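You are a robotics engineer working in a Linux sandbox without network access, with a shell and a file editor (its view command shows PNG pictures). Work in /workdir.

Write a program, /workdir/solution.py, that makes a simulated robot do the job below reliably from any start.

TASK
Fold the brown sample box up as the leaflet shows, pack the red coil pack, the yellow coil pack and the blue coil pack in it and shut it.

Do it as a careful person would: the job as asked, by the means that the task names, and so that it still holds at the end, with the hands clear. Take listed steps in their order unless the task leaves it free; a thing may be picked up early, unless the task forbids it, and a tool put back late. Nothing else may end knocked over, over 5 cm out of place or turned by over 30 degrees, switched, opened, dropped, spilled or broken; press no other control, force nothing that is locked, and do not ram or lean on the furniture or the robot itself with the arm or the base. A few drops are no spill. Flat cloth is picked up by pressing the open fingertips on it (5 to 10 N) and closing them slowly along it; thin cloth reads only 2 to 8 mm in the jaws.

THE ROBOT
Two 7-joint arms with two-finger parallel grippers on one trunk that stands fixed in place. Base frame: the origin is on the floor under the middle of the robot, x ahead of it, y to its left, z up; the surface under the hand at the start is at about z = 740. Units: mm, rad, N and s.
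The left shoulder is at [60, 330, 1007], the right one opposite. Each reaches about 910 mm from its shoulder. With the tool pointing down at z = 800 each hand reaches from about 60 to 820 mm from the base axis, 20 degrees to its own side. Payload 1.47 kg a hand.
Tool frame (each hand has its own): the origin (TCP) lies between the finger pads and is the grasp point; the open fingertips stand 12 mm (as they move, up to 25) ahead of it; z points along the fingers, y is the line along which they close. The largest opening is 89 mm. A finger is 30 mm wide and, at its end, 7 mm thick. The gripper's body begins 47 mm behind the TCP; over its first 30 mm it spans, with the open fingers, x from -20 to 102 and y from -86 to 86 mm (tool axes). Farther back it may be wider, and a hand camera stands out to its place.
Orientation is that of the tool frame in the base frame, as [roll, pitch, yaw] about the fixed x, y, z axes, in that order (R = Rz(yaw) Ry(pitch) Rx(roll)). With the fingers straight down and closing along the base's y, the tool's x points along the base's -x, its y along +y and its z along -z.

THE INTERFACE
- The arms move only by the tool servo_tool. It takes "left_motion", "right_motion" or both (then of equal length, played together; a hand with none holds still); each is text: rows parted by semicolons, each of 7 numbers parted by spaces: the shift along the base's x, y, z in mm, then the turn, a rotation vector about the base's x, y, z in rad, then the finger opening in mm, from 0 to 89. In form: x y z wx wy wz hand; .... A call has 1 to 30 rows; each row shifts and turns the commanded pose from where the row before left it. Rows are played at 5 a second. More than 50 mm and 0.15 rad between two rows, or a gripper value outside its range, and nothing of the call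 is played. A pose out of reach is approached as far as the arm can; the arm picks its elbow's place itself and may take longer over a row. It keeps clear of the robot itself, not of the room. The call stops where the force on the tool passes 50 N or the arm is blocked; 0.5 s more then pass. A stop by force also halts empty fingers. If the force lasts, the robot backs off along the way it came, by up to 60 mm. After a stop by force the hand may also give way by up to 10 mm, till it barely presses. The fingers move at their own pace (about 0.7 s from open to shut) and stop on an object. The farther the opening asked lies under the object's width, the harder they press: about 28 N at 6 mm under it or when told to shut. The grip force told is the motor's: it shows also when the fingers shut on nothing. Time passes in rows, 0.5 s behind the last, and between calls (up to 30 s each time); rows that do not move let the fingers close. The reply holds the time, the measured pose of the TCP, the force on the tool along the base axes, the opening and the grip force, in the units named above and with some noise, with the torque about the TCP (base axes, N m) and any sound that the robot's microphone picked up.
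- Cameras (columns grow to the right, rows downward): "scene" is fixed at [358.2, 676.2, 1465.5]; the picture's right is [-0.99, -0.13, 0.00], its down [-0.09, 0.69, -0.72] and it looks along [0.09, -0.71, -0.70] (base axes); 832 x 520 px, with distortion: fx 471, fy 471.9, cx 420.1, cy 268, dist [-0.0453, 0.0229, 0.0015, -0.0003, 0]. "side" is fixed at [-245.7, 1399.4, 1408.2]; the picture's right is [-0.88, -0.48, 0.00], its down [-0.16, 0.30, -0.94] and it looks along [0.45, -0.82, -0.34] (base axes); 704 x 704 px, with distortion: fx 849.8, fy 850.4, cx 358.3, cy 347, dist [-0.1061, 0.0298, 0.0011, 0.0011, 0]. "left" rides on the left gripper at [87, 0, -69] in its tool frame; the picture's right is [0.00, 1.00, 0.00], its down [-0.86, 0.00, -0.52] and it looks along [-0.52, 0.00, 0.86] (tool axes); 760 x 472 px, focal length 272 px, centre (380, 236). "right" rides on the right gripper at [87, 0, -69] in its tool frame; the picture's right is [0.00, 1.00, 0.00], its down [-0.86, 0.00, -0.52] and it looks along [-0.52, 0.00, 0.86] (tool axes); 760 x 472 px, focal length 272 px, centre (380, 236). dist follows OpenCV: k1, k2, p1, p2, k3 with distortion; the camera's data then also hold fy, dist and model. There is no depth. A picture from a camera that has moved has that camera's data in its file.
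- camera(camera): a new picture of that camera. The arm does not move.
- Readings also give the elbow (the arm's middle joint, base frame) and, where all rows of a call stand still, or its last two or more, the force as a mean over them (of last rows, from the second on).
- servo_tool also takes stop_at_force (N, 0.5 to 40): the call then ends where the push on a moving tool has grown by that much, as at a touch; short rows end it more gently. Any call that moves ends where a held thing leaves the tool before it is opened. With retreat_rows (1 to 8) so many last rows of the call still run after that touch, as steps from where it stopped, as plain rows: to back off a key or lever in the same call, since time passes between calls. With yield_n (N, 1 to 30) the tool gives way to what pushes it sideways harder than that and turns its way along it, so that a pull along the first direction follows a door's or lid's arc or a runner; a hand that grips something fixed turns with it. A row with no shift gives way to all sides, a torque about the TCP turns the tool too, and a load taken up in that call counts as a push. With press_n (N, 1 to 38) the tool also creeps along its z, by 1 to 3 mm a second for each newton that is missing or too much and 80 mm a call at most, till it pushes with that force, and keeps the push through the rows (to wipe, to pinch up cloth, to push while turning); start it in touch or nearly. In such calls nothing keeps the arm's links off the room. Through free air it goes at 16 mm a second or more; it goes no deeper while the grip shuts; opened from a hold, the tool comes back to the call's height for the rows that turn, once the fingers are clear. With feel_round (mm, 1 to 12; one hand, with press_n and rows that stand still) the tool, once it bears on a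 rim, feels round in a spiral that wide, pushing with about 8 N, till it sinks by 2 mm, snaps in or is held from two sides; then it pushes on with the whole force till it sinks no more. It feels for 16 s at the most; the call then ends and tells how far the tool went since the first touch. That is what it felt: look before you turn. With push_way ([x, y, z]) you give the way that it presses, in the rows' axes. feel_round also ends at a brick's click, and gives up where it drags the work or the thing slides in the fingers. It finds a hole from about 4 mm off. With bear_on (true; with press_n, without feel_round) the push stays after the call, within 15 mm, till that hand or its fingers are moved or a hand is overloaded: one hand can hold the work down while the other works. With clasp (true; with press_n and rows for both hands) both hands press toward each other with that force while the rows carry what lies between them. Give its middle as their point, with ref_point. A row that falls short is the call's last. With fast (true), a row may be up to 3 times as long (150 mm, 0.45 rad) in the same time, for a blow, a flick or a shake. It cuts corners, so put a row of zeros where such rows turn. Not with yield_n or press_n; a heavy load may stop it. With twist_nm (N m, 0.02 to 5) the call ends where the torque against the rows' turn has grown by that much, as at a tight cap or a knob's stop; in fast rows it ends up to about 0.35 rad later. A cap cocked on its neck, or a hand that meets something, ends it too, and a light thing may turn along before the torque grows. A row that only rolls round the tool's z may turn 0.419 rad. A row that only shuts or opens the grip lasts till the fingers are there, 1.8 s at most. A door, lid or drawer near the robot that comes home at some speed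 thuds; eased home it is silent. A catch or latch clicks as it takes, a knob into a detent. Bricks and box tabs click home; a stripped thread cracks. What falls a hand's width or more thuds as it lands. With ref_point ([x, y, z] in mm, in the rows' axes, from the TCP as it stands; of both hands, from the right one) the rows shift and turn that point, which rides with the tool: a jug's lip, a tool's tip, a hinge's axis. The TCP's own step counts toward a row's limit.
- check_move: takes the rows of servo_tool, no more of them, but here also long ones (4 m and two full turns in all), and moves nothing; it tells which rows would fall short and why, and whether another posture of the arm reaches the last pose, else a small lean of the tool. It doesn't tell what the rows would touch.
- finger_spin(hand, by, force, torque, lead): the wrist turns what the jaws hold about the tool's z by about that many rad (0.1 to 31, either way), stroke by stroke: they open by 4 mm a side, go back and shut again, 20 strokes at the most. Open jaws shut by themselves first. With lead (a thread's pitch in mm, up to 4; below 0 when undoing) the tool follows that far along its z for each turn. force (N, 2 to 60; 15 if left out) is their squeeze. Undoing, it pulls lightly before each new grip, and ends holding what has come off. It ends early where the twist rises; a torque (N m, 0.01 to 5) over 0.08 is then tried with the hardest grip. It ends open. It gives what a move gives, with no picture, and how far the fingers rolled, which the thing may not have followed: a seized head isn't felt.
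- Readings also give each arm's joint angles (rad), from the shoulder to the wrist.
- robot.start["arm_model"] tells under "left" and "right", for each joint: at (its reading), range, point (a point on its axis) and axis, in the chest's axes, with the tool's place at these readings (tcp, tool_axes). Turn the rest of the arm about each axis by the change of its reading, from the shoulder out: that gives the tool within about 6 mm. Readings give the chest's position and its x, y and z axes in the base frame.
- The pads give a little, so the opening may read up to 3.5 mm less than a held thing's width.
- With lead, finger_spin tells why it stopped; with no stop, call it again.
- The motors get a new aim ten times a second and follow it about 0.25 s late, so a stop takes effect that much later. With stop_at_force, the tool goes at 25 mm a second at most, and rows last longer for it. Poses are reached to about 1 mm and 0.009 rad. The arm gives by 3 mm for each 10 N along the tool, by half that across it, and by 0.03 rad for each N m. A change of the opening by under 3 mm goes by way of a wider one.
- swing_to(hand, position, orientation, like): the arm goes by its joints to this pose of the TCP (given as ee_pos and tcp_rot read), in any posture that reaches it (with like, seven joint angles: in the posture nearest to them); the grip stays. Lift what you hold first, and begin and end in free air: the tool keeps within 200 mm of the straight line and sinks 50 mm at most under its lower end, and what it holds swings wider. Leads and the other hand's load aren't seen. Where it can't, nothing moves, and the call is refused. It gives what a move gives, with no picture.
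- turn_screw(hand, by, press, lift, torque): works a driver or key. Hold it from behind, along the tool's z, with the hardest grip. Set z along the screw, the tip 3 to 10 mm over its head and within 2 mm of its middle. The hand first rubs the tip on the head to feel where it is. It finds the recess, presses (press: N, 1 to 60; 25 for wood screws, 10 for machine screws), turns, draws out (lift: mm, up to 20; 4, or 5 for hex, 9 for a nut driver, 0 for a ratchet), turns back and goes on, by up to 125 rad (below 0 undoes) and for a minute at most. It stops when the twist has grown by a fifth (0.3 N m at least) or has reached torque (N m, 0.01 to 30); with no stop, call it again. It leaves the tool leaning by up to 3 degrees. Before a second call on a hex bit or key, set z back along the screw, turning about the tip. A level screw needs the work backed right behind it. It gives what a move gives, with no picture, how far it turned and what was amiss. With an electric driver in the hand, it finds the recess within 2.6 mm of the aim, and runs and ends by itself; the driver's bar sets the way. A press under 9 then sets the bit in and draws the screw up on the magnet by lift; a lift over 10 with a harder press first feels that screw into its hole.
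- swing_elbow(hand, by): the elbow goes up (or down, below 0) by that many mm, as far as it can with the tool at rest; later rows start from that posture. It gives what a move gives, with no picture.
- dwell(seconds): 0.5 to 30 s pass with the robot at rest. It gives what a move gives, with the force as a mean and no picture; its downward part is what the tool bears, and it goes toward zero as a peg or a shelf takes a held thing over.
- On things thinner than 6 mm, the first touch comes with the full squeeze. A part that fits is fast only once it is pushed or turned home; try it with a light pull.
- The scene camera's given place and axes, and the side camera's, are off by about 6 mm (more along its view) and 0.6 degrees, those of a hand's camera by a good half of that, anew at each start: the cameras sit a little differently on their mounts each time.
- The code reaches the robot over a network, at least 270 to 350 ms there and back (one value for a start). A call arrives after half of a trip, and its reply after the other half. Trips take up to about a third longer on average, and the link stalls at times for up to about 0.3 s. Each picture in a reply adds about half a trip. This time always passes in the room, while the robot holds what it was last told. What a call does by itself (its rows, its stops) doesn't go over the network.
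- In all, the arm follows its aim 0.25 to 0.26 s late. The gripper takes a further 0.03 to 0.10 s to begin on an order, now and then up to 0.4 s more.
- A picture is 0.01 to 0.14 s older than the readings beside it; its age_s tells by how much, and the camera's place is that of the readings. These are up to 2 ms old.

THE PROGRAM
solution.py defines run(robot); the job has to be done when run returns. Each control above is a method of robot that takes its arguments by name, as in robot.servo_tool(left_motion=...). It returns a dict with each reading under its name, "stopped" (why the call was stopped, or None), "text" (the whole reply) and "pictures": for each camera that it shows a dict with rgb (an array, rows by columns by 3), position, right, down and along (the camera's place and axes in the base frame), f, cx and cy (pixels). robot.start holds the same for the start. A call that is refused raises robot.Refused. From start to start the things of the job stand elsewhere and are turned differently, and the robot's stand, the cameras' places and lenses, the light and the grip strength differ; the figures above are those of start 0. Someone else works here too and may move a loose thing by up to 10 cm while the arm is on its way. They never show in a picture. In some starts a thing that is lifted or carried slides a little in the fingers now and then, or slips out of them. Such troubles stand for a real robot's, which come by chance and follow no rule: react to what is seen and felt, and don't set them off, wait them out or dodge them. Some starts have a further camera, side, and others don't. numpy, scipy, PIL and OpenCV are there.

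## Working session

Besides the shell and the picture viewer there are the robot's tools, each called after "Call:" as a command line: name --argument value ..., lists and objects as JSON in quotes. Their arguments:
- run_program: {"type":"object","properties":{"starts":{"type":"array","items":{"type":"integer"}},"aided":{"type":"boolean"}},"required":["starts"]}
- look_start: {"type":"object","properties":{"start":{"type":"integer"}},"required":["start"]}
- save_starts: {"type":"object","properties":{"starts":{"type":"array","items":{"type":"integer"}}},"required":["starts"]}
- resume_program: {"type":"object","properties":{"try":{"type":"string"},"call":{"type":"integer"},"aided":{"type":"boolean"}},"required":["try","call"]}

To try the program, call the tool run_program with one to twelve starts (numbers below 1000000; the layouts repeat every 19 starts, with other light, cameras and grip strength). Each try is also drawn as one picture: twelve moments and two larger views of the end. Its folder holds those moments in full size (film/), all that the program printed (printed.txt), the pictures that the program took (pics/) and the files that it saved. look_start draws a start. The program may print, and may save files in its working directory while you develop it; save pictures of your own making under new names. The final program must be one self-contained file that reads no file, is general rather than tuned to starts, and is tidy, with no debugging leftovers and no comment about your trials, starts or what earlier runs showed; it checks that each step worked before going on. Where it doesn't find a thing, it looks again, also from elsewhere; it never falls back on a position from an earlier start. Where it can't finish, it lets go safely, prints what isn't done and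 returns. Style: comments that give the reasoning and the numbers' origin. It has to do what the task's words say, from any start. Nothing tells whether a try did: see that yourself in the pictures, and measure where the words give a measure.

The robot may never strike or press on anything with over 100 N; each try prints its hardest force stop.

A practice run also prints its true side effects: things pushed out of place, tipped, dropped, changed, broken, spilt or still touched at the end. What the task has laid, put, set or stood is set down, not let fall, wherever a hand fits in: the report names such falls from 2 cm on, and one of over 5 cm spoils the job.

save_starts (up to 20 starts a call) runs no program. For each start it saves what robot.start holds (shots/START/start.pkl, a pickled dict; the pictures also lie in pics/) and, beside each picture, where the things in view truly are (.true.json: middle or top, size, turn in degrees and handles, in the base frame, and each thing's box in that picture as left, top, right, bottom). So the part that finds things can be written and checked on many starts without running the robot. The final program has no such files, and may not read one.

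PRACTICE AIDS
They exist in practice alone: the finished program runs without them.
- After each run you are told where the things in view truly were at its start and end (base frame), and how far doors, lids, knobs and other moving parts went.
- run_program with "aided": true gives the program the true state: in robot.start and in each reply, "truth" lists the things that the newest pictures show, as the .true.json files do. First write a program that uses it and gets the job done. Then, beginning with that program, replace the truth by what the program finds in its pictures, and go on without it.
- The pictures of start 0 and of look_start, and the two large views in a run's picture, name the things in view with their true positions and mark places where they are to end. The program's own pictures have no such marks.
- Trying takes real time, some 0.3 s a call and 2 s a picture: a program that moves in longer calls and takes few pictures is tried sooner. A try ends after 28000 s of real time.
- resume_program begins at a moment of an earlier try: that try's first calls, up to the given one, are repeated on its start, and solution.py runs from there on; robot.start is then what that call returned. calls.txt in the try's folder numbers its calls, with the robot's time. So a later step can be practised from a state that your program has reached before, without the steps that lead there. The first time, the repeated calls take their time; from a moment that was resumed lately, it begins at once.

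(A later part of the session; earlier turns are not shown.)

```bash
cd /workdir && cat src/10_box.py && cat src/50_job.py
```

```text
"""Fold the sample box as its leaflet shows, pack the three coil packs in it and shut it.

The leaflet's steps: 2 sides up, 3 front ears in, 4 front wall up, 5 inner wall rolled over
until its tabs are in their slots, 6 back ears in, 7 back wall up, 8 wings and flap of the lid
folded, 9 lid shut with wings and flap inside.

The box is followed with a model of its hinged panels, whose outline is fitted to the edges
between brown card and green table in the pictures. Units are mm, degrees, N and s.
"""
from collections import namedtuple
from contextlib import suppress

import cv2
import numpy as np
from scipy.optimize import least_squares
from scipy.spatial.transform import Rotation

X, Y, Z = np.eye(3)
HANDS = ('left', 'right')
TABLE = 740.0


class Failed(Exception):
    """A step could not be done; the text says why."""


def turn(axis, degrees):
    """Rotation matrix about a unit axis."""
    return cv2.Rodrigues(np.radians(degrees) * np.asarray(axis, float))[0]


def tool_axes(attitude):
    """Axes with z pointing down, turned by a yaw and then leaned toward x and y."""
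    yaw, lean_x, lean_y = attitude
    return turn((-lean_y, lean_x, 0), 1) @ turn(Z, yaw) @ np.diag([1.0, -1.0, -1.0])


def cos(degrees):
    return np.cos(np.radians(degrees))


def sin(degrees):
    return np.sin(np.radians(degrees))


# ---------------------------------------------------------------------------------------------
# The box. Its frame has the origin on the table under the middle of the floor, u toward the
# right side and v toward the lid. All sizes are measured on the flat blank.

CARD = 3.0                                    # thickness; the creases turn about its middle
SIDE_U, WING_U, EAR_V = 86.5, 82.2, 88.1
FRONT_V, TOP_V, INNER_V, INNER_END, TAB_END = -91.6, -139.6, -146.5, -192.1, -195.1
BACK_V, LID_V, FLAP_V, FLAP_END = 91.7, 139.1, 312.1, 350.6
SIDE_END, WING_END, FRONT_EAR_END, BACK_EAR_END = 134.0, 121.4, -148.0, 142.3
SIGN = {'left': -1, 'right': 1}


def panel_table():
    """name: (parent, point on the crease, direction away from the crease, convex outline)."""
    def across(half):
        return half + [(-u, v) for u, v in half[::-1]]

    # Floor and back wall both turn about the back crease, so that either may lie on the table.
    panels = {
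        'floor': (None, (0, BACK_V), -Y, across([(SIDE_U, FRONT_V), (SIDE_U, BACK_V)])),
        'front wall': ('floor', (0, FRONT_V), -Y, across([(87, FRONT_V), (87, TOP_V)])),
        'wall top': ('front wall', (0, TOP_V), -Y, across([(87, TOP_V), (87, INNER_V)])),
        'inner wall': ('wall top', (0, INNER_V), -Y, across([(83, INNER_V), (80.5, INNER_END)])),
        'back wall': (None, (0, BACK_V), Y, across([(86, BACK_V), (86, LID_V)])),
        'lid': ('back wall', (0, LID_V), Y, across([(WING_U, LID_V), (WING_U, FLAP_V)])),
        'flap': ('lid', (0, FLAP_V), Y, across([(76, FLAP_V), (65, FLAP_END)])),
    }
    for side, s in SIGN.items():
        outlines = {
            'side': [(SIDE_U, -EAR_V), (SIDE_END, -EAR_V), (SIDE_END, EAR_V), (SIDE_U, EAR_V)],
            'front ear': [(89, -EAR_V), (132, -EAR_V), (132, -127.5), (122, FRONT_EAR_END),
                          (89, FRONT_EAR_END)],
            'back ear': [(89, EAR_V), (132, EAR_V), (132, 122), (122, BACK_EAR_END),
                         (89, BACK_EAR_END)],
            'wing': [(WING_U, 145), (90, 148), (100, 155), (110, 168), (WING_END, 188),
                     (WING_END, 289), (WING_U, 303.5)],
            'tab': [(30, INNER_END), (63, INNER_END), (63, TAB_END), (30, TAB_END)],
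        }
        creases = {
            'side': ('floor', (s * SIDE_U, 0), s * X),
            'front ear': (side + ' side', (0, -EAR_V), -Y),
            'back ear': (side + ' side', (0, EAR_V), Y),
            'wing': ('lid', (s * WING_U, 0), s * X),
            'tab': ('inner wall', (0, INNER_END), -Y),
        }
        for part, outline in outlines.items():
            panels[side + ' ' + part] = (*creases[part], [(s * u, v) for u, v in outline])
    return panels


PANELS = panel_table()
CORNERS = [np.array([(u, v, z) for z in (0, CARD) for u, v in panel[3]], float)
           for panel in PANELS.values()]
PLACE = ('x', 'y', 'yaw')


def panel_frames(state):
    """For each panel, the rotation and shift from the flat blank's coordinates to the base's.

    A state holds the box's place, its creases' angles, the cameras' errors and the table's map."""
    frames = {None: (turn(Z, state['yaw']), np.array([state['x'], state['y'], TABLE]))}
    for name, (parent, (u, v), out, _) in PANELS.items():
        R, t = frames[parent]
        crease = np.array([u, v, CARD / 2])
        fold = turn((out[1], -out[0], 0), state[name])
        frames[name] = (R @ fold, t + R @ (crease - fold @ crease))
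    return frames


def box_corners(state):
    """The corners of all panels in the base frame, one array a panel."""
    frames = panel_frames(state)
    return [corners @ frames[name][0].T + frames[name][1] for name, corners in zip(PANELS, CORNERS)]


# ---------------------------------------------------------------------------------------------
# The job. Points and attitudes are in the box's frame, and points are those of the fingertips.

BACK_CREASE = np.array([0, BACK_V, CARD / 2])
WALL_V = -88.0                                # middle of the rolled front wall, which is 10 thick
WALL_TOP = 51.0
STOPS = {'front wall': 90, 'back wall': 90, 'lid': 92}     # where these meet the tray
DOWN = (0, 0, 0)
# Friction under 32 N stands most of the 15 N with which the other hand pushes at an edge.
HOLD = dict(press_n=32, push_way=[0, 0, -1], bear_on=True)
PARK = {'left': (0, 400, 280), 'right': (0, -360, 280)}
# Where a hand's camera sees the part that it works on against the table: tips and attitude.
SEE_SIDES = (0, -90, 115), (-90, 0, 0)
SEE_FRONT = (0, -130, 150), DOWN
SEE_BACK = (0, 110, 150), (90, 0, 0)
SEE_WINGS = (0, 300, 130), (90, 0, 0)
SEE_FLAT_FLAP = (40, 380, 150), DOWN
SEE_FLAP = (40, 300, 150), DOWN
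SEE_LID = {'left': (0, 290, 200), 'right': (0, -150, 170)}
# For the first look round: yaw, height, and how far along y from the blank each hand is.
SURVEY_STATIONS = [(-90, 260, 230, -130), (-90, 110, 200, -100), (0, 110, 300, 0),
                   (0, 160, 230, -130), (90, 110, 330, 30), (90, 220, 230, -130)]
# The packs lie across the tray, at these v. A finger is 12 mm thick where it goes between two of
# them and 16 mm at the front wall's top; behind the last one it passes between the back ears.
PACK_PLACES = {'red': -45.0, 'yellow': 7.0, 'blue': 59.0}
GRIP_DEPTH = 17.0                             # most of a pack's height, for a firm hold


def finger_toward(yaw, out):
    """Which finger, +1 or -1 along the tool's y, is on this side of the hand."""
    return 1 if tool_axes((yaw, 0, 0))[:, 1] @ out > 0 else -1


def on_panel(crease, out, radius, angle):
    """A point on the outer face of a panel that stands at this angle."""
    return (crease + out * (radius * cos(angle) + CARD / 2 * sin(angle))
            + Z * (radius * sin(angle) + CARD / 2 * (1 - cos(angle))))


def on_inner_wall(angle, radius):
    """A point on the outer face of the inner wall, rolled by this angle from upright over the
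    standing front wall. The crease on the front wall gives first, the other one after it."""
    def way(a):
        return np.array([0, sin(a), cos(a)])

    top = min(max(angle - 13, 0.6 * angle), 88)
    return (0, -90.4, 49.7) + 7 * way(top) + radius * way(angle) + CARD / 2 * way(angle - 90)


def on_lid(back_wall, lid, radius, off):
    """A point `off` outside the lid's middle plane, at these angles of the two creases."""
    def way(a):
        return np.array([0, cos(a), sin(a)])

    return (BACK_CREASE + (LID_V - BACK_V) * way(back_wall) + radius * way(back_wall + lid)
            + off * way(back_wall + lid - 90))


class Job:
    def __init__(self, robot):
        self.robot, self.arms, self.box = robot, Arms(robot), first_guess()
        self.holding = None                   # the hand that presses the box down, and where
        self.carrying = None                  # the pose where the pack in the hand was taken
        self.room = self.room_for_card = None

    # ----- the box's frame

    @property
    def place(self):
        return np.array([self.box[key] for key in PLACE])

    def way(self, direction):
        return turn(Z, self.box['yaw']) @ np.asarray(direction, float)

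    def local(self, point):
        return turn(Z, -self.box['yaw']) @ (point - placed((0, 0, 0), self.place))

    def pose(self, tip, attitude, opening, finger=0, place=None):
        """The pose that puts the tips' middle, or the pad's end of one finger, on this point."""
        place = self.place if place is None else place
        attitude = np.r_[attitude[0] + place[2], turn(Z, place[2])[:2, :2] @ attitude[1:]]
        ahead = tool_axes(attitude) @ (0, finger * opening / 2, tips_ahead(opening))
        return np.r_[placed(tip, place) - ahead, attitude, opening]

    def tip(self, hand, finger=0):
        opening = np.clip(self.arms.opening(hand), 0, OPEN)
        ahead = self.arms.axes(hand) @ (0, finger * opening / 2, tips_ahead(opening))
        return self.local(self.arms.tcp(hand) + ahead)

    def risen(self, hand, height):
        """The hand's pose with the tips at this height at least."""
        return self.arms.shifted(hand, Z * max(0, height - self.tip(hand)[2]))

    # ----- looking

    def view(self, camera):
        return View(camera, self.robot.camera(camera=camera)['pictures'][camera])

    def look(self, cameras, creases=()):
        """Measure where the box is and these creases' angles; more cameras help if need be."""
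        views = []
        for batch in (cameras, [camera for camera in CAMERA_SPREAD if camera not in cameras]):
            # The camera of a hand that holds the card down is too low to see an outline.
            views += [self.view(camera) for camera in batch if camera not in (self.holding or ())]
            guesses = [self.box]
            if not self.holding or batch is not cameras:
                guesses.append(search(self.box, views, self.box['yaw'] + np.arange(-48, 49, 4), 150))
            fits = [box for guess in guesses for box in self.readings(guess, views, creases)]
            counts = [agreement(box, views) for box in fits]
            best = int(np.argmax([confirmed - contradicted for confirmed, contradicted in counts]))
            if counts[best][0] > max(50, 2 * counts[best][1]):
                self.box = fits[best]
                if self.holding:
                    hand, v = self.holding
                    if np.linalg.norm(self.tip(hand)[:2] - (0, v)) > 25:
                        raise Failed('the box has moved from under the holding hand')
                return views
        raise Failed('the box is not to be seen in the shape that it should have')

    @staticmethod
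    def readings(box, views, creases):
        """Fits from the expected angles and from the best of all: a panel's edge can hide the
        same strip of table at two angles, and only the rest of its outline tells which is true."""
        spreads = {'x': 10, 'y': 10, 'yaw': 3}
        expected = box = fit(box, views, spreads, (12, 6))
        if 'lid' in creases:
            box = scan(box, views, [{'back wall': a, 'lid': b}
                                    for a in range(40, 91, 10) for b in range(0, 91, 10)])
        for name in creases:
            angles = np.arange(-60 if 'ear' in name else 0, STOPS.get(name, 120) + 1, 5.0)
            box = scan(box, views, [{name: a} for a in angles])
        for guess in (expected, box) if creases else (box,):
            box = fit(guess, views, {**spreads, **dict.fromkeys(creases, 8)})
            yield {**box, **{name: min(box[name], stop) for name, stop in STOPS.items()}}

    def inspect(self, hand, viewpoint, *creases):
        pose = self.pose(*viewpoint, self.arms.aim[hand][6])
        self.arms.move(settle=2, **{hand: [self.risen(hand, viewpoint[0][2] - 25), pose]})
        self.arms.sync(hand)
        self.look([hand], creases)

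    def approach(self, ways, cameras, creases=()):
        """Go to poses near the box and look from there; go anew if it has been moved meanwhile."""
        for _ in range(4):
            before = placed(WORK_AREA, self.place)
            self.arms.move(settle=2, **ways())
            self.look(cameras, creases)
            if np.abs(placed(WORK_AREA, self.place) - before).max() < 12:
                return
        raise Failed('the box does not stay in its place')

    def survey(self):
        """Find the blank, the cameras' errors and the free part of the table.

        Turning a hand turns its camera's error with it, while the blank stays; so pictures
        at three yaws and several heights tell the two apart."""
        all_yaws = np.arange(-180, 180, 4.0)
        views = [View(camera, picture) for camera, picture in self.robot.start['pictures'].items()
                 if camera in CAMERA_SPREAD]
        self.box = search(first_guess(), views, all_yaws, 400)
        middle = (400, np.clip(self.box['y'], 0, 250), 0)     # x = 400 is short of the leaflet
        views = []
        for hand in HANDS:
            self.unwind(hand)
        for yaw, height, *spots in SURVEY_STATIONS:
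            self.arms.move(settle=3, **{hand: self.pose((0, v, height), (yaw, 0, 0), OPEN, place=middle)
                                        for hand, v in zip(HANDS, spots)})
            views += [self.view(hand) for hand in HANDS]
        views.append(self.view('scene'))
        box = search(first_guess(), views[6:8] + views[-1:], all_yaws, 400)
        box = fit(box, views, {'x': 20, 'y': 20, 'yaw': 5, **CAMERA_SPREAD}, (16, 8, 4, 2.5, 2.5))
        green = np.any([is_table(view.table_map(box)) for view in views], 0).astype(np.uint8)
        solid_green = cv2.morphologyEx(green, cv2.MORPH_OPEN, np.ones((7, 7), np.uint8))
        box['table'] = table = painted([MAP_POINTS[solid_green > 0]])
        counts = np.array([agreement(box, [view]) for view in views])
        if counts[:, 0].sum() < 600 or (counts[:, 1] > 0.5 * counts[:, 0] + 20).any():
            raise Failed('the pictures do not agree on where the blank lies')
        self.box = box
        for hand in HANDS:
            self.arms.offset[hand] = np.r_[box[hand][7:], 0]
            self.arms.sync(hand)
            self.arms.straighten(hand)
        blank = cv2.dilate(painted(box_corners(box)), np.ones((5, 5), np.uint8))
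        free = cv2.morphologyEx(green | blank, cv2.MORPH_CLOSE, np.ones((3, 3), np.uint8))
        self.room = room_map(free & table)
        # The card may hang over the table's edge, where a finger would find no ground.
        self.room_for_card = room_map(free | cv2.dilate(1 - table, np.ones((7, 7), np.uint8)))

    # ----- holding

    def hold(self, hand, v, attitude, cameras, creases=(), lead_in=()):
        """Press the flat card down with shut fingers, leaning away from the other hand."""
< truncated lines 313-748 >
...)
                if self.box[name] > 60:
                    upto = min(175, upto + (88 - self.box[name]) / 0.63)
            if self.box[name] < 83:
                raise Failed('the %s does not stay up' % name)
        crease, length = FLAP_V * Y, FLAP_END - FLAP_V
        self.inspect('left', SEE_FLAT_FLAP if self.box['flap'] < 30 else SEE_FLAP, 'flap')
        # The flap is left leaning outward: its spring against the front wall keeps the lid shut.
        upto = 120
        for _ in range(3):
            if self.box['flap'] >= 62:
                break
            self.raise_edge('left', ['flap'], crease, Y, length, 0, SEE_FLAT_FLAP)
            self.overbend('left', crease, Y, length, 0, upto, 6, opening=40)
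            self.box['flap'] = 70.0
            self.inspect('left', SEE_FLAP, 'flap')
            if self.box['flap'] > 50:
                upto += (70 - self.box['flap']) / 0.63
        if self.box['flap'] < 60:
            raise Failed('the flap does not stay up')
        self.arms.move(left=self.pose((0, 400, 240), DOWN, 40))
        self.arms.straighten('left')
        self.unhold()
        self.arms.move(right=[self.pose(p, (0, 0, -23), 0) for p in ((0, 120, 125), (0, 0, 195))])
        self.park('right')

    def lay_tray_down(self):
        if self.box['floor'] > 5:
            self.arms.move(left=self.pose((0, 150, 280), (0, 0, 30), 40))
            self.pinch_wall('left', ['floor'])
            tilt = self.box['floor']
            self.arms.move(step=20, settle=2, left=[self.on_wall(a, 0) for a in np.linspace(tilt, 0, 12)])
            self.release_wall('left')
            self.box.update({'floor': 0.0, 'back wall': tilt - 2})
        self.arms.move(settle=2, left=[self.risen('left', 240), self.pose((0, 100, 300), DOWN, 40)])
        self.look(HANDS, ['floor', 'back wall'])
        if self.box['floor'] > 5:
            raise Failed('the tray does not lie flat')
        self.box['floor'] = 0.0
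        self.park('left')

    # ----- packing

    def seek_pack(self, colour, *likely):
        """Look for a pack from one place over the table after another, the likely ones first.
        The hand is turned so that its picture's long side spans the table's whole depth."""
        for spot in (*likely, (510, -330), (470, -130), (510, -500), (430, 70)):
            self.travel('right', self.pose((0, 0, 280), (-90, 0, 0), OPEN, place=(*spot, 0)))
            packs = [find_pack(self.box, self.view(camera), colour)
                     for camera in ('right', 'scene')]
            # From afar the thin coloured rim is partly lost, so the fit is a rough one.
            packs = [pack for pack in packs if pack and pack.misfit < 22]
            if packs:
                return min(packs, key=lambda pack: pack.misfit)
        raise Failed('the %s pack is not to be seen' % colour)

    @staticmethod
    def over_pack(pack, height, opening, turned=0):
        """Square to a pack, with the tips this high above its top once they are shut on it."""
        top, yaw, lean = pack.pose[:3], pack.pose[3], pack.pose[4:]
        least = bearing('right', top) - 165
        # The wrist, which reaches 700 mm, moves by up to 6.3 mm for each degree of lean.
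        while np.hypot(*lean) > 1 and np.linalg.norm(top[:2] + 6.3 * lean - SHOULDER['right']) > 700:
            lean = 0.9 * lean
        attitude = (least + (yaw - least) % 180 + turned, *lean)
        back = height + tips_ahead(pack.width)
        return np.r_[top - back * tool_axes(attitude)[:, 2], attitude, opening]

    def is_packed(self, pack, v):
        middle, yaw = self.local(pack.pose[:3]), (pack.pose[3] - self.box['yaw'] + 90) % 180 - 90
        return abs(middle[0]) < 16 and abs(middle[1] - v) < 8 and abs(yaw) < 8 and pack.misfit < 4

    def measure_pack(self, colour, pack):
        """Look at a pack from close by until it stays where it was last seen."""
        for _ in range(5):
            self.arms.move(settle=2, right=[self.risen('right', 100), self.over_pack(pack, 92, 70)])
            views = [self.view('right')]
            old, pack = pack, find_pack(self.box, views[0], colour)
            if pack is None:
                pack = self.seek_pack(colour)
            elif np.linalg.norm((pack.pose - old.pose)[:2]) < 12:
                break
        else:
            raise Failed('the %s pack does not lie still' % colour)
        if pack.misfit > 3.5:
            # A pack that has slipped from the fingers may lean on a wall or on another pack.
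            for turned in (90, 180):
                self.arms.move(settle=3, right=self.over_pack(pack, 110, 70, turned))
                views.append(self.view('right'))
            pack = find_leaning_pack(self.box, views, colour, pack.pose)
            if pack is None or pack.misfit > 4:
                raise Failed('the %s pack is not to be seen whole' % colour)
            self.arms.move(settle=2, right=self.over_pack(pack, 92, 70))
        return pack

    def has_moved(self, colour, pack):
        """Just above a pack the fingers hide its middle, but the end near the camera shows."""
        view = self.view('right')
        points = pack_shadow(self.box, view, colour)
        if points is None:
            return True
        miss = block_misses(self.box, view, (points @ WAYS).max(0), pack.pose, pack.width)
        return np.abs(miss[self.arms.axes('right')[:, 0] @ WAYS > 0.5]).max() > 10

    def pick(self, colour, pack):
        """Take a pack by its long sides, and give it as it was last seen. The fingers open less
        on later tries, in case that a neighbour is close."""
        for spare in (12, 12, 6, 3):
            pack = self.measure_pack(colour, pack)
            self.arms.place(right=self.over_pack(pack, 13, pack.width + spare))
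            if spare == 12 and self.has_moved(colour, pack):
                continue
            low = self.over_pack(pack, -GRIP_DEPTH, pack.width + spare)
            if not self.arms.move(step=4, stop_at_force=5, right=low):
                self.arms.grip('right', 0)
                if abs(self.arms.opening('right') - pack.width) < 5:
                    self.carrying = low
                    break
                self.arms.grip('right', max(pack.width, self.arms.opening('right')) + 7)
        return pack

    def put_in(self, v, width):
        """Carry the held pack to its place and set it down. Tells whether it stayed in the hand."""
        high = PACK_WIDTH + PACK_HEIGHT - width - GRIP_DEPTH      # of the tips above its underside

        def over(height):
            return np.r_[self.pose((0, v, height + high), DOWN, width)[:6], 0]

        def carry(*poses, **options):
            for pose in poses:
                for _ in range(3):
                    self.arms.move(carry=True, settle=1, right=pose, **options)
                    slipped = 'held thing left' in self.arms.reading['text']
                    if slipped:
                        self.arms.wait(1)
                    if self.arms.opening('right') < 5:
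                        self.carrying = None
                        return False
                    if abs(self.arms.opening('right') - width) > 6:
                        raise Failed('the pack has turned in the fingers')
                    if not slipped:
                        break
            return True

        clear = WALL_TOP + 15
        lifted = self.risen('right', clear + high)
        if not carry(lifted, np.r_[lifted[:4], 0, 0, 0], over(clear), step=25):
            return False
        self.look(HANDS)
        if not (carry(over(clear), over(WALL_TOP + 5), step=20)
                and carry(over(CARD), step=4, stop_at_force=5)):
            return False
        if self.tip('right')[2] > CARD + high + 15:
            carry(over(clear), step=20)
            raise Failed('the pack does not go down into the box')
        self.carrying = None
        self.arms.grip('right', width + 6)
        self.arms.move(step=20, right=self.risen('right', 70))
        return True

    def pack(self, colour):
        for again in range(5):
            # One that has slipped or sits askew lies near where the hand has stopped.
            likely = [self.arms.tcp('right')[:2] - (0, 60)] if again else []
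            pack = self.pick(colour, self.seek_pack(colour, *likely))
            if self.carrying is None:
                if self.is_packed(pack, PACK_PLACES[colour]):
                    return
                raise Failed('the fingers do not get hold of the %s pack' % colour)
            if self.put_in(PACK_PLACES[colour], pack.width):
                self.arms.move(settle=2, right=self.pose((0, PACK_PLACES[colour], 150), DOWN, OPEN))
                pack = find_pack(self.box, self.look(['right'])[0], colour)
                if pack and self.is_packed(pack, PACK_PLACES[colour]):
                    return
        raise Failed('the %s pack does not get to its place' % colour)

    # ----- shutting

    def is_shut(self):
        self.approach(lambda: {hand: [self.risen(hand, 150), self.pose(SEE_LID[hand], DOWN, OPEN)]
                               for hand in HANDS}, list(CAMERA_SPREAD), ['back wall', 'lid'])
        return self.box['back wall'] > 84 and self.box['lid'] > 85

    def crease_lid(self):
        """The right hand holds the tray while the left one's shut fingers swing the lid up from
        behind, and leaves before the lid comes down on it. The lid springs back to upright."""
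        def behind(back_wall, lid, radius=None, lean=45):
            # The two shut fingers are 12 mm thick, and their corner touches first.
            off = CARD / 2 + 6 * max(0, cos(back_wall + lid - 90 - lean))
            return self.pose(on_lid(back_wall, lid, radius or 158 - lid / 5, off), (0, 0, lean), 0)

        self.is_shut()
        if self.box['lid'] > 25:
            return
        self.pinch_wall('right', ['back wall'], CARD + PACK_HEIGHT + 5)
        start = self.box['back wall']
        self.arms.move(left=[self.pose((0, 380, 260), (0, 0, 30), 0),
                             behind(start - 20, 0, 185), behind(start - 10, 0)])
        self.arms.move(step=20, left=[behind(a, 5) for a in np.linspace(start - 5, 88, 8)])
        self.arms.move(step=15, settle=1, left=[behind(91, a) for a in (5, 15, 25, 30)])
        self.arms.grip('right', 40)
        self.arms.move(step=15, right=[self.on_wall(0, 40, 62), self.pose((0, -250, 120), DOWN, 40)])
        # At 68 degrees the wings are in, and the flap is still 30 mm above the front wall.
        caught = self.arms.move(step=5, stop_at_force=6, left=[
            behind(91, a, lean=min(45, 0.9 * (90 - a))) for a in (40, 50, 60, 68)])
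        self.arms.move(step=20, left=[behind(a, b) for a, b in ((91, 45), (75, 40), (60, 35), (45, 20))])
        self.box.update({'back wall': 53.0, 'lid': 37.0})
        if caught:
            raise Failed('a wing catches on the tray')

    def shut_lid(self):
        """The open left hand sits astride the lid's crease: one finger lowers the lid and the other
        keeps the back wall up. The right hand stops the tray from sliding, then tucks the flap in."""
        def astride(rise, back=0, up=0):
            # The lid rises toward its end by `rise` degrees; the hand leans a little more than
            # that, which takes the back finger below the crease.
            more, gap = np.interp(rise, (20, 45), (6, 12)), CARD / 2 + 0.8
            z = (CARD / 2 - 85 * sin(more) - gap * sin(rise)) / cos(rise)
            return self.pose(on_lid(90, 0, 0, 0) + (0, gap + back, z + up), (0, 0, rise + more), 85,
                             finger_toward(0, Y))

        def ahead(v, z):
            # Leaning by 55 degrees, the shut fingers touch with the upper corner of their ends.
            return self.pose((0, v - 6 * cos(55), z - 6 * sin(55)), (0, 0, -55), 0)

        def on_flap(rise):
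            # Bent to 103 degrees, the flap's edge passes 5 mm inside the front wall.
            _, v, z = on_lid(90, 90 - rise, FLAP_V - LID_V, 0)
            below = min(20, z - WALL_TOP - 12)
            return ahead(v - below * cos(103 - rise) / sin(103 - rise) - CARD / 2, z - below)

        if self.is_shut():
            return
        self.arms.move(left=astride(45, 120, 60), right=ahead(-130, 80))
        self.arms.place(left=astride(45, 100), right=ahead(-106, 38))
        self.arms.move(step=5, settle=1, right=ahead(FRONT_V - CARD / 2 - 0.8, 38))
        self.arms.move(step=10, settle=1, left=astride(45))
        if self.arms.move(step=5, stop_at_force=10, left=[astride(a) for a in (38, 32, 26, 20)]):
            raise Failed('the lid catches on the tray')
        self.arms.move(step=15, right=[ahead(-115, 42), ahead(-115, 88)])
        self.arms.move(step=5, settle=2, right=on_flap(20))
        rises = (17, 14, 12, 10)
        caught = self.arms.move(step=3, stop_at_force=8, left=[astride(a) for a in rises],
                                right=[on_flap(a) for a in rises])
        self.arms.move(step=15, right=ahead(-140, 80))
        if not caught:
            self.arms.move(step=2, stop_at_force=15, left=[astride(5), astride(0), astride(0, up=-10)])
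            self.arms.wait(10)
            self.box.update({'back wall': 90.0, 'lid': 90.0})
        self.arms.move(step=10, left=[self.arms.shifted('left', self.way((0, 4, 10))),
                                      astride(25, 30, 30), astride(45, 120, 60)])
        self.arms.wait(10)
        if not self.is_shut():
            raise Failed('the lid does not stay shut')


def run(robot):
    job = Job(robot)
    steps = [('find the blank', job.survey),
             ('slide the blank to where there is room', job.drag_blank),
             ('fold the sides up', job.fold_sides),
             ('fold the front ears in', job.fold_front_ears),
             ('fold the front wall up and roll it over', job.fold_front_wall),
             ('fold the back ears in', job.fold_back_ears),
             ('fold the back wall up', job.fold_back_wall),
             ('fold the wings and the flap', job.fold_wings_and_flap),
             ('lay the tray down', job.lay_tray_down),
             *[('pack the %s coil pack' % colour, lambda colour=colour: job.pack(colour))
               for colour in PACK_PLACES],
             ('swing the lid over', job.crease_lid),
             ('shut the box', job.shut_lid)]
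    for done, (name, step) in enumerate(steps):
        for _ in range(4):
            try:
                step()
                break
            except (Failed, robot.Refused) as trouble:
                print('Could not %s: %s.' % (name, trouble))
                try:
                    job.let_go()
                except (Failed, robot.Refused) as trouble:
                    print('Could not take the hands away: %s.' % trouble)
        else:
            print('Not done:', '; '.join(name for name, _ in steps[done:]) + '.')
            return
    print('The box is folded, packed and shut.')
```

```bash
cd /workdir && sed -n 188,420p src/50_job.py
```

```text
    # ----- holding

    def hold(self, hand, v, attitude, cameras, creases=(), lead_in=()):
        """Press the flat card down with shut fingers, leaning away from the other hand."""
        if self.holding == (hand, v):
            return
        self.unhold()
        for point in lead_in:
            self.arms.move(**{hand: self.pose(point, attitude, 0)})
        self.approach(lambda: {hand: self.pose((0, v, 80), attitude, 0)}, cameras, creases)
        self.arms.move(settle=1, **{hand: self.pose((0, v, 45), attitude, 0)})
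        touched = self.arms.move(step=4, stop_at_force=4, **{hand: self.pose((0, v, -3), attitude, 0)})
        if not touched or self.tip(hand)[2] > 16:
            raise Failed('the holding hand does not find the flat card')
        self.arms.move(settle=4, **{hand: self.arms.shifted(hand)}, **HOLD)
        # The leaning hand pushes sideways too; giving way by its own compliance takes that out.
        relief = 0.3 * self.arms.force(hand) * (1, 1, 0)
        self.arms.move(step=2, settle=2, **{hand: self.arms.shifted(hand, relief)}, **HOLD)
        self.holding = hand, v

    def brace(self, way):
        """Pull the held card this way with 4 N, against a push that is to come. That takes up the
        play in the arm's joints, through which the card would slide and end with a jerk."""
        hand = self.holding[0]
        for _ in range(6):
            lack = 4 + self.arms.force(hand) @ way
            if lack < 1:
                return
            pulled = self.arms.shifted(hand, way * min(1.5, 0.25 * lack))
            self.arms.move(step=1, settle=1, **{hand: pulled}, **HOLD)

    def unhold(self):
        if self.holding:
            hand, self.holding = self.holding[0], None
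            self.arms.move(step=12, settle=1, **{hand: self.arms.shifted(hand, 30 * Z)})
            self.arms.sync(hand)
            self.arms.move(**{hand: self.risen(hand, 80)})

    def hold_floor(self, v, creases=()):
        if self.holding != ('left', v):
            self.arms.move(right=[self.risen('right', 110), self.pose(*SEE_SIDES, OPEN)])
            self.hold('left', v, (90, 0, 28), ['right', 'left'], creases)

    def on_wall(self, tilt, opening, height=20):
        """Astride the front wall, with the tray tipped about the back crease."""
        tip = BACK_CREASE + turn(X, -tilt) @ ((0, WALL_V, height) - BACK_CREASE)
        return self.pose(tip, (0, 0, tilt), opening)

    def pinch_wall(self, hand, creases=(), height=20):
        self.approach(lambda: {hand: self.on_wall(self.box['floor'], 40, 130)}, HANDS, creases)
        tilt = self.box['floor']
        self.arms.place(**{hand: self.on_wall(tilt, 40, WALL_TOP + 10)})
        if self.arms.move(step=5, stop_at_force=6, **{hand: self.on_wall(tilt, 40, height)}):
            raise Failed('the fingers come down on the front wall')
        self.arms.grip(hand, 0)
        if not 6 < self.arms.opening(hand) < 15:
            raise Failed('the front wall is not between the fingers')

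    def release_wall(self, hand, tilt=0):
        self.arms.move(settle=3, **{hand: self.on_wall(tilt, 40)})
        self.arms.move(step=25, **{hand: self.on_wall(tilt, 40, 110)})

    def unwind(self, hand):
        """Rise above the box, as far as a wound-up arm still can, and straighten the arm there."""
        try:
            self.arms.move(**{hand: self.risen(hand, 200)})
        except Failed:
            if self.tip(hand)[2] < 100:
                raise
        self.arms.straighten(hand)

    def travel(self, hand, pose):
        self.unwind(hand)
        self.arms.move(settle=2, **{hand: pose})
        self.arms.straighten(hand)

    def park(self, hand):
        self.travel(hand, self.pose(PARK[hand], DOWN, 40))

    def let_go(self):
        """Put back what is carried, let go of the box and take both hands away from it."""
        if self.carrying is not None:
            source, self.carrying = np.r_[self.carrying[:6], 0], None
            self.travel('right', source + np.r_[70 * Z, 0, 0, 0, 0])
            self.arms.move(step=5, stop_at_force=5, right=source)
        for hand in HANDS:
            opening = self.arms.opening(hand)
            if opening > self.arms.aim[hand][6] + 3:
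                self.arms.grip(hand, min(opening + 12, OPEN))
            if not self.holding or self.holding[0] != hand:
                back = self.arms.shifted(hand, -60 * self.arms.axes(hand)[:, 2])
                with suppress(Failed):        # at the end of its reach, as far as it can
                    self.arms.move(step=15, settle=2, **{hand: back})
                self.arms.sync(hand)
        self.unhold()
        for hand in HANDS:
            self.park(hand)

    # ----- bringing the blank to where both hands reach all of it

    def drag_blank(self):
        """Clasp the blank's two ends between the shut fingers of both hands and slide it."""
        for _ in range(3):
            goal = drag_goal(self.place, self.room)
            if goal is None:
                return
            self.unhold()

            def beside(hand, gap, height, place=None):
                u, v = spots[hand]
                # A finger is 31 mm wide, and bears on the edge with its narrow side.
                return self.pose((u, v + np.sign(v) * (15.5 + gap), height),
                                 (90 * np.sign(v), 0, 0), 0, place=place)

            def hover():
                spots.update({hand: clasp_spot(hand, self.place, goal, self.room) for hand in HANDS})
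                return {hand: beside(hand, 6, 70) for hand in HANDS}

            spots = {}
            self.approach(hover, HANDS)
            self.arms.place(**{hand: beside(hand, 6, 35) for hand in HANDS})
            heights = 4, 3, 2.2, 1.4, 0.5         # a row each, so as to meet the hard table gently
            if self.arms.move(step=5, stop_at_force=6,
                              **{hand: [beside(hand, 6, z) for z in heights] for hand in HANDS}):
                if self.tip(max(HANDS, key=lambda h: self.arms.force(h)[2]))[2] > 2:
                    raise Failed('a finger comes down on something beside the blank')
            gap = 0.0
            for _ in range(10):
                for hand in HANDS:
                    if self.tip(hand)[2] > 1.2:       # play in the joints; the edge is only 3 high
                        self.arms.aim[hand][2] = self.arms.tcp(hand)[2]
                self.arms.move(step=3, settle=3, **{h: beside(h, gap, 0.2) for h in HANDS})
                squeeze = (self.arms.force('left') - self.arms.force('right')) @ self.way(Y) / 2
                if squeeze > 4.5:
                    break
                gap -= 0.7
            else:
                raise Failed('the blank is not between the fingers')
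            path = drag_path(self.place, goal, spots.values(), self.room, self.room_for_card)
            # A little off the table, because a fingertip that grazes it stubs on it.
            self.arms.move(step=5, settle=2, **{
                hand: [beside(hand, gap, 1.0, place) for place in (self.place, *path)]
                for hand in HANDS})
            self.box.update(zip(PLACE, goal))
            self.arms.move(step=5, **{hand: beside(hand, 6, 2) for hand in HANDS})
            self.arms.move(settle=2, **{hand: beside(hand, 6, 150) for hand in HANDS})
            self.look(HANDS)
            for hand in HANDS:
                self.unwind(hand)

    # ----- folding

    def pluck(self, hand, name, crease, out, length, yaw):
        """Lift a panel's edge by friction: the pad stands on the table, presses on the edge
        toward the crease and rises. From 45 degrees the panel springs back to about 18."""
        finger, attitude = finger_toward(yaw, out), (yaw, *(3 * out[:2]))
        inward = [float(c) for c in self.way(-out)]
        R, t = panel_frames(self.box)[name]
        edge = self.local(R @ (crease + out * length) + t) - crease
        reach = edge @ out
        if edge[2] < 4:
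            # Only the pad's very end meets this edge, and needs a hard press not to slip. Under
            # that a row of panels curls at its outer creases, 49 mm from the edge.
            press, radius, first, last = 15, min(length, 49), 0, 45
        else:
            press, radius, first, last = 8, np.hypot(reach, edge[2]), np.degrees(edge[2] / length), 50

        def beside(gap, height):
            return self.pose(crease + out * (reach + gap) + Z * height, attitude, OPEN, finger)

        def rise(angles):
            arc = [self.way(radius * (out * cos(a) + Z * sin(a))) for a in angles]
            self.arms.move(press_n=press, push_way=inward,
                           **{hand: [self.arms.shifted(hand, point - arc[0]) for point in arc[1:]]})
            return first + np.degrees(self.tip(hand, finger)[2] / radius)

        self.brace(self.way(out))
        self.arms.move(**{hand: beside(5, 90)})
        self.arms.place(**{hand: beside(5, 12)})
        self.arms.move(step=3, settle=2, **{hand: beside(5, -0.6)})
        gap = self.tip(hand, finger)[2] - 0.3
        if gap < 2:
            # The finger is to slide on the table with 2.5 N; the arm gives 0.3 mm a newton.
            height = -0.6 - max(gap, 0) + 0.3 * (self.arms.force(hand)[2] - 2.5)
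            self.arms.move(settle=3, press_n=5, push_way=inward, **{hand: beside(1, height)})
            tip = self.tip(hand, finger)
            if tip[2] < 1.8 and abs((tip - crease) @ out - reach) < 4:
                angle = rise(first + np.degrees(np.linspace(0, 10, 7) / radius))
                if -self.arms.force(hand) @ inward > press / 2:
                    rise(np.linspace(angle, last, 12 if radius < 60 else 20))
        self.arms.move(step=15, settle=2, **{hand: beside(14, max(12, self.tip(hand, finger)[2]))})
        self.arms.sync(hand)

    def raise_edge(self, hand, names, crease, out, length, yaw, viewpoint):
        """Pluck at a row of panels until the first stays up far enough for a pad to get behind."""
        for _ in range(6):
            if self.box[names[0]] >= 11:
                return
            self.pluck(hand, names[-1], crease, out, length, yaw)
            self.inspect(hand, viewpoint, *names)
        if self.box[names[0]] < 11:
            raise Failed('the %s does not come up from the table' % names[0])

    def overbend(self, hand, crease, out, length, yaw, upto, seconds, opening=OPEN):
        """Push a raised panel over to `upto` and keep it there. A crease then springs back to
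        about 0.63 of what it was bent beyond 11 degrees. Ends with the pad outside the panel."""
        finger, radius = finger_toward(yaw, out), length - 10.5

        def pad(point, lean, opening):
            return self.pose(point, (yaw, *(lean * out[:2])), opening, finger)

        self.arms.move(**{hand: pad(crease + out * (length + 10) + Z * 90, 3, OPEN)})
        self.arms.place(**{hand: pad(crease + out * (length + 10) + Z * 3, 3, OPEN)})
        # The panel's edge rides on the pad, 10 mm above its end, until the panel is upright.
        up = [pad(crease + out * (length * cos(a) + CARD / 2) + Z * max(3, length * sin(a) - 10.5),
                  3 * (a < 35), np.interp(a, (30, 90), (OPEN, opening)))
              for a in (16, 30, 42, 55, 70, 90)]
        over = [pad(on_panel(crease, out, radius, a), 0, opening) for a in np.linspace(90, upto, 9)[1:]]
        self.arms.move(step=8, settle=1, **{hand: up + over})
        self.arms.wait(seconds)
        self.arms.move(step=20, **{hand: over[-2::-2] + [pad(crease + out * 20 + Z * radius, 0, opening)]})

    def fold_sides(self):
        self.hold_floor(25)
        if self.box['right side'] == 0:
            self.drag_blank()                 # in case that it was moved as the hand came
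            self.hold_floor(25)
        length = SIDE_END - SIDE_U
        for side in ('right', 'left'):
            name, out = side + ' side', SIGN[side] * X
            ears = side + ' front ear', side + ' back ear'
            self.inspect('right', SEE_SIDES, name)
```

```bash
cd /workdir && sed -n 420,632p src/50_job.py
```

```text
            self.inspect('right', SEE_SIDES, name)
            for _ in range(3):
                if 76 <= self.box[name] <= 91:
                    break
                self.raise_edge('right', [name], SIDE_U * out - 35 * Y, out, length, -90, SEE_SIDES)
                # The ears stop the side at 150 degrees, where they meet the flat walls.
                crease = SIDE_U * out - 68 * Y
                self.overbend('right', crease, out, length, -90, 165, 7)
                # A side that leans inward jams its ear; the other finger stands it up again.
                self.arms.move(step=20, right=[
                    self.pose(crease + out * u + Z * z, (-90, 0, 0), 50, -finger_toward(-90, out))
                    for u, z in ((-25, 25), (-25, 25), (-6, 25), (1.5, 25), (1.5, 25), (-15, 25))])
                self.box.update({name: 82.0, **dict.fromkeys(ears, -20.0)})
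                self.inspect('right', SEE_SIDES, name, ears[0])
                self.box[ears[1]] = self.box[ears[0]]         # both were pushed back alike
            if not 76 <= self.box[name] <= 91:
                raise Failed('the %s does not stay up' % name)

    def fold_ears(self, hand, end, viewpoint):
        """Sweep each ear in with one finger and pinch it flat on its side, which the other finger
        backs. From there it springs back to a right angle."""
        along, yaw = (-1, -90) if end == 'front' else (1, 90)
        # Places of the sweeping pad, as (u, v, opening), round the crease at (86.5, 88).
        sweep = [(125, 130, 0), (95, 132, 25), (70, 126, 50), (52, 112, 65), (46, 95, 65),
                 (48, 80, 60), (52, 66, 50)]
        pinch = [(52, 64, 37), (63, 62, 26), *[(74, 62, 14.5)] * 4, (63, 62, 26), (52, 66, 37),
                 (48, 85, 41), (48, 112, 41)]
        for side in ('right', 'left'):
            name, s = '%s %s ear' % (side, end), SIGN[side]

            def pad(u, v, opening, z=14):
                # The elbow folds no further with the wrist 260 mm from the shoulder; nearer than
                # that the hand leans, which moves the wrist by 4.7 mm a degree.
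                tip = s * u, along * v, z
                near = 260 - np.linalg.norm(placed(tip, self.place)[:2] - SHOULDER[hand])
                return self.pose(tip, (yaw, np.clip(near / 4.7, 0, 18), 0), opening,
                                 finger_toward(yaw, -s * X))

            for _ in range(3):
                if self.box[name] > 65:
                    break
                self.arms.move(**{hand: pad(150, 126, 0, 90)})
                self.arms.place(**{hand: pad(150, 126, 0)})
                for places in (sweep, pinch):
                    self.arms.move(step=8, **{hand: [pad(*place) for place in places]})
                self.box.update({name: 86.0, side + ' side': 88.0})
                self.inspect(hand, viewpoint, side + ' side', name)
            if self.box[name] <= 65:
                raise Failed('the %s does not stay in' % name)

    def fold_front_ears(self):
        self.hold_floor(25)
        self.fold_ears('right', 'front', SEE_SIDES)

    def fold_front_wall(self):
        """Stand the front wall up against the ears and roll the inner wall over them."""
        creases = 'front wall', 'wall top', 'inner wall'
        begun = creases if self.box['front wall'] > 30 else ()
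        self.hold_floor(60, begun)
        self.inspect('right', SEE_FRONT, *(begun or creases[::2]))
        if self.box['front wall'] < 30:
            crease, length = FRONT_V * Y, FRONT_V - INNER_END
            self.raise_edge('right', creases[::2], crease, -Y, length, 0, SEE_FRONT)

            def pad(v, z):
                return self.pose((0, FRONT_V - v, z), (0, 0, -3), OPEN, finger_toward(0, -Y))

            self.arms.move(right=pad(length + 10, 90))
            self.arms.place(right=pad(length + 10, 8))
            self.arms.move(step=10, settle=2, right=[pad(length * cos(a) + CARD / 2, length * sin(a) - 16)
                                                     for a in (18, 30, 42, 55, 70, 80, 90)])
            self.arms.wait(5)
            self.arms.move(step=20, right=[pad(45, 84), pad(110, 110)])
            self.box['front wall'] = 47.0
            self.inspect('right', SEE_FRONT, 'front wall')
            if self.box['front wall'] < 30:
                raise Failed('the front wall does not come up')
        if self.box['front wall'] < 80:
            self.crease_wall_top()
            self.turn_inner_wall_down()
        self.box.update(dict.fromkeys(creases, 90.0))
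        for work in (self.pinch_inner_wall, self.press_wall_top) * 3:
            work()
            if work == self.press_wall_top and self.arms.clicks >= 2:
                break
            self.inspect('right', SEE_FRONT, 'front wall')
            if self.box['front wall'] < 80:
                raise Failed('the rolled front wall springs open again')
        else:
            print('The front wall stands, but its tabs were not both heard to click home.')
        self.box.update({name: 90.0 for name in (*creases, 'left side', 'right side')})

    def crease_wall_top(self):
        """Push the inner wall over with the outer pad, so that it stays leaning over the tray."""
        def pad(point, opening=50):
            return self.pose(point, DOWN, opening, finger_toward(0, -Y))

        def at(angle):
            # Past the level, the finger's 5.5 mm thick end bears with its outer corner.
            return pad(on_inner_wall(angle, 34) + Z * 5.5 * np.tan(np.radians(max(0, angle - 90))))

        self.arms.move(right=pad((0, -190, 120)))
        self.arms.place(right=pad((0, -190, 55)))
        self.arms.move(step=10, settle=1, right=[pad((0, -160, 60)), pad((0, -125, 80)), at(0)])
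        for angles in ((15, 30, 45), (60, 75, 90), (100, 110), (120, 130)):
            self.arms.move(step=6, settle=1, right=[at(a) for a in angles])
            if self.arms.force('right')[2] > 18:
                break
        self.arms.wait(5)
        self.arms.move(step=15, settle=1, right=[at(a) for a in (105, 80, 50, 20, -10)]
                       + [pad((0, -140, 90)), pad((0, -165, 90), OPEN)])

    def turn_inner_wall_down(self):
        """The outer pad keeps the front wall up while the inner one, as the hand straightens,
        turns the inner wall down into the tray."""
        outer = finger_toward(0, -Y)

        def behind(v, z, opening=OPEN):
            return self.pose((0, v, z), (0, 0, -45), opening, outer)

        self.arms.move(right=behind(-165, 70))
        self.arms.place(right=behind(-140, 26))
        self.arms.move(step=8, settle=1, right=[behind(-115, 34), behind(-92.1, 41)])
        self.arms.move(settle=2, right=[behind(-92.1, 41, opening) for opening in (80, 70, 60, 50)])
        # These openings span from the front wall to the point that is pushed. None changes by under
        # 3 mm, for then the fingers would open wide in between and slip past the wall's edge.
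        for angle, lean, radius, opening in ((70, -33, 33, 46), (85, -24, 33, 46), (100, -16, 34.5, 46),
                                             (115, -10, 35, 42.8), (130, -5, 37.5, 39.5),
                                             (142, -2, 40, 35.5), (152, 0, 41, 30)):
            self.arms.move(step=4, settle=1, right=self.pose(on_inner_wall(angle, radius), (0, 0, lean),
                                                             opening, -outer))
            if self.arms.opening('right') > opening + 6:
                raise Failed('the finger has slipped off the inner wall')

    def pinch_inner_wall(self):
        """Pinch the inner wall against the ears. The hand rises as it shuts, because the tabs
        jam on the floor if they are dragged down; each pinch gets them a little farther."""
        def astride(opening, z):
            return self.pose((0, FRONT_V - CARD / 2 + max(opening, 10.5) / 2, z), DOWN, opening)

        if self.tip('right')[2] > WALL_TOP:
            self.arms.place(right=astride(30, 70))
        for _ in range(6):
            self.arms.move(step=3, settle=1, right=astride(30, 10))
            if self.arms.opening('right') > 37:
                break                         # the wall is caught end on; a pinch would crush it
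            for opening, z in ((23, 11), (16, 14), (10, 17), (0, 19)):
                self.arms.move(step=1.5, settle=1, right=astride(opening, z))
            if self.arms.opening('right') < 14:
                self.arms.move(step=1, settle=1, right=astride(0, 15))
                self.release_wall('right')
                return
            self.arms.move(settle=2, right=astride(30, 19))
        raise Failed('the inner wall does not go down behind the ears')

    def press_wall_top(self):
        """Pushing on the wall's top sends both tabs right into their slots, each with a click."""
        self.arms.move(right=self.pose((0, -85, 90), DOWN, 0), settle=2)
        self.arms.place(right=self.pose((0, -85, 60), DOWN, 0))
        self.arms.move(step=1.5, stop_at_force=25, right=self.arms.shifted('right', -24 * Z))
        self.arms.move(settle=1, right=self.arms.shifted('right', 40 * Z))

    def fold_back_ears(self):
        self.pinch_wall('right')
        self.unhold()
        self.inspect('left', SEE_BACK, 'left back ear', 'right back ear')
        self.fold_ears('left', 'back', SEE_BACK)
        self.release_wall('right')
        self.park('right')
        self.unwind('left')

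    def fold_back_wall(self):
        """Make the back crease by tipping the tray, so that the lid stays flat on the table for
        its wings and flap. The lid's weight then leaves the tray standing at about 37 degrees."""
        self.pinch_wall('left', ['floor'])
        start = self.box['floor']
        if start < 5 and self.box['y'] > 160:
            # The right hand is to reach the lid; the rolled front wall has left 100 mm free.
            self.box['y'] = max(150, self.box['y'] - 75)
            self.arms.move(step=10, settle=1, left=self.on_wall(0, 0))
        self.arms.move(step=20, settle=1, left=[self.on_wall(a, 0) for a in np.linspace(start, 92, 20)])
        self.arms.wait(7)
        self.arms.move(settle=1, left=[self.on_wall(a, 0) for a in range(90, 44, -5)])
        self.release_wall('left', 45)
        self.box['floor'] = 37.0
        self.arms.move(settle=2, left=self.pose((0, 300, 240), DOWN, OPEN))
        self.arms.straighten('left')
        self.look(HANDS, ['floor'])
        if self.box['floor'] < 20:
            raise Failed('the back crease does not take')

    def fold_wings_and_flap(self):
        if not self.holding:
            self.arms.move(left=[self.risen('left', 220), self.pose((0, 370, 200), (90, 0, 0), OPEN)])
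        self.hold('right', 179, (0, 0, -23), ['left'],
                  lead_in=[(0, -150, 220), (0, 0, 195), (0, 120, 125)])
        length = WING_END - WING_U
        for side in ('right', 'left'):
            name, out = side + ' wing', SIGN[side] * X
            crease, upto = WING_U * out + 270 * Y, 155
            self.inspect('left', SEE_WINGS, name)
            # A wing that leans out by more than 7 degrees lands on the side instead of inside it.
            for _ in range(4):
                if self.box[name] >= 85:
                    break
                self.raise_edge('left', [name], crease, out, length, 90, SEE_WINGS)
                self.overbend('left', crease, out, length, 90, upto, 6, opening=40)
                self.box[name] = 86.0
                self.inspect('left', SEE_WINGS, name)
                if self.box[name] > 60:
                    upto = min(175, upto + (88 - self.box[name]) / 0.63)
            if self.box[name] < 83:
                raise Failed('the %s does not stay up' % name)
```

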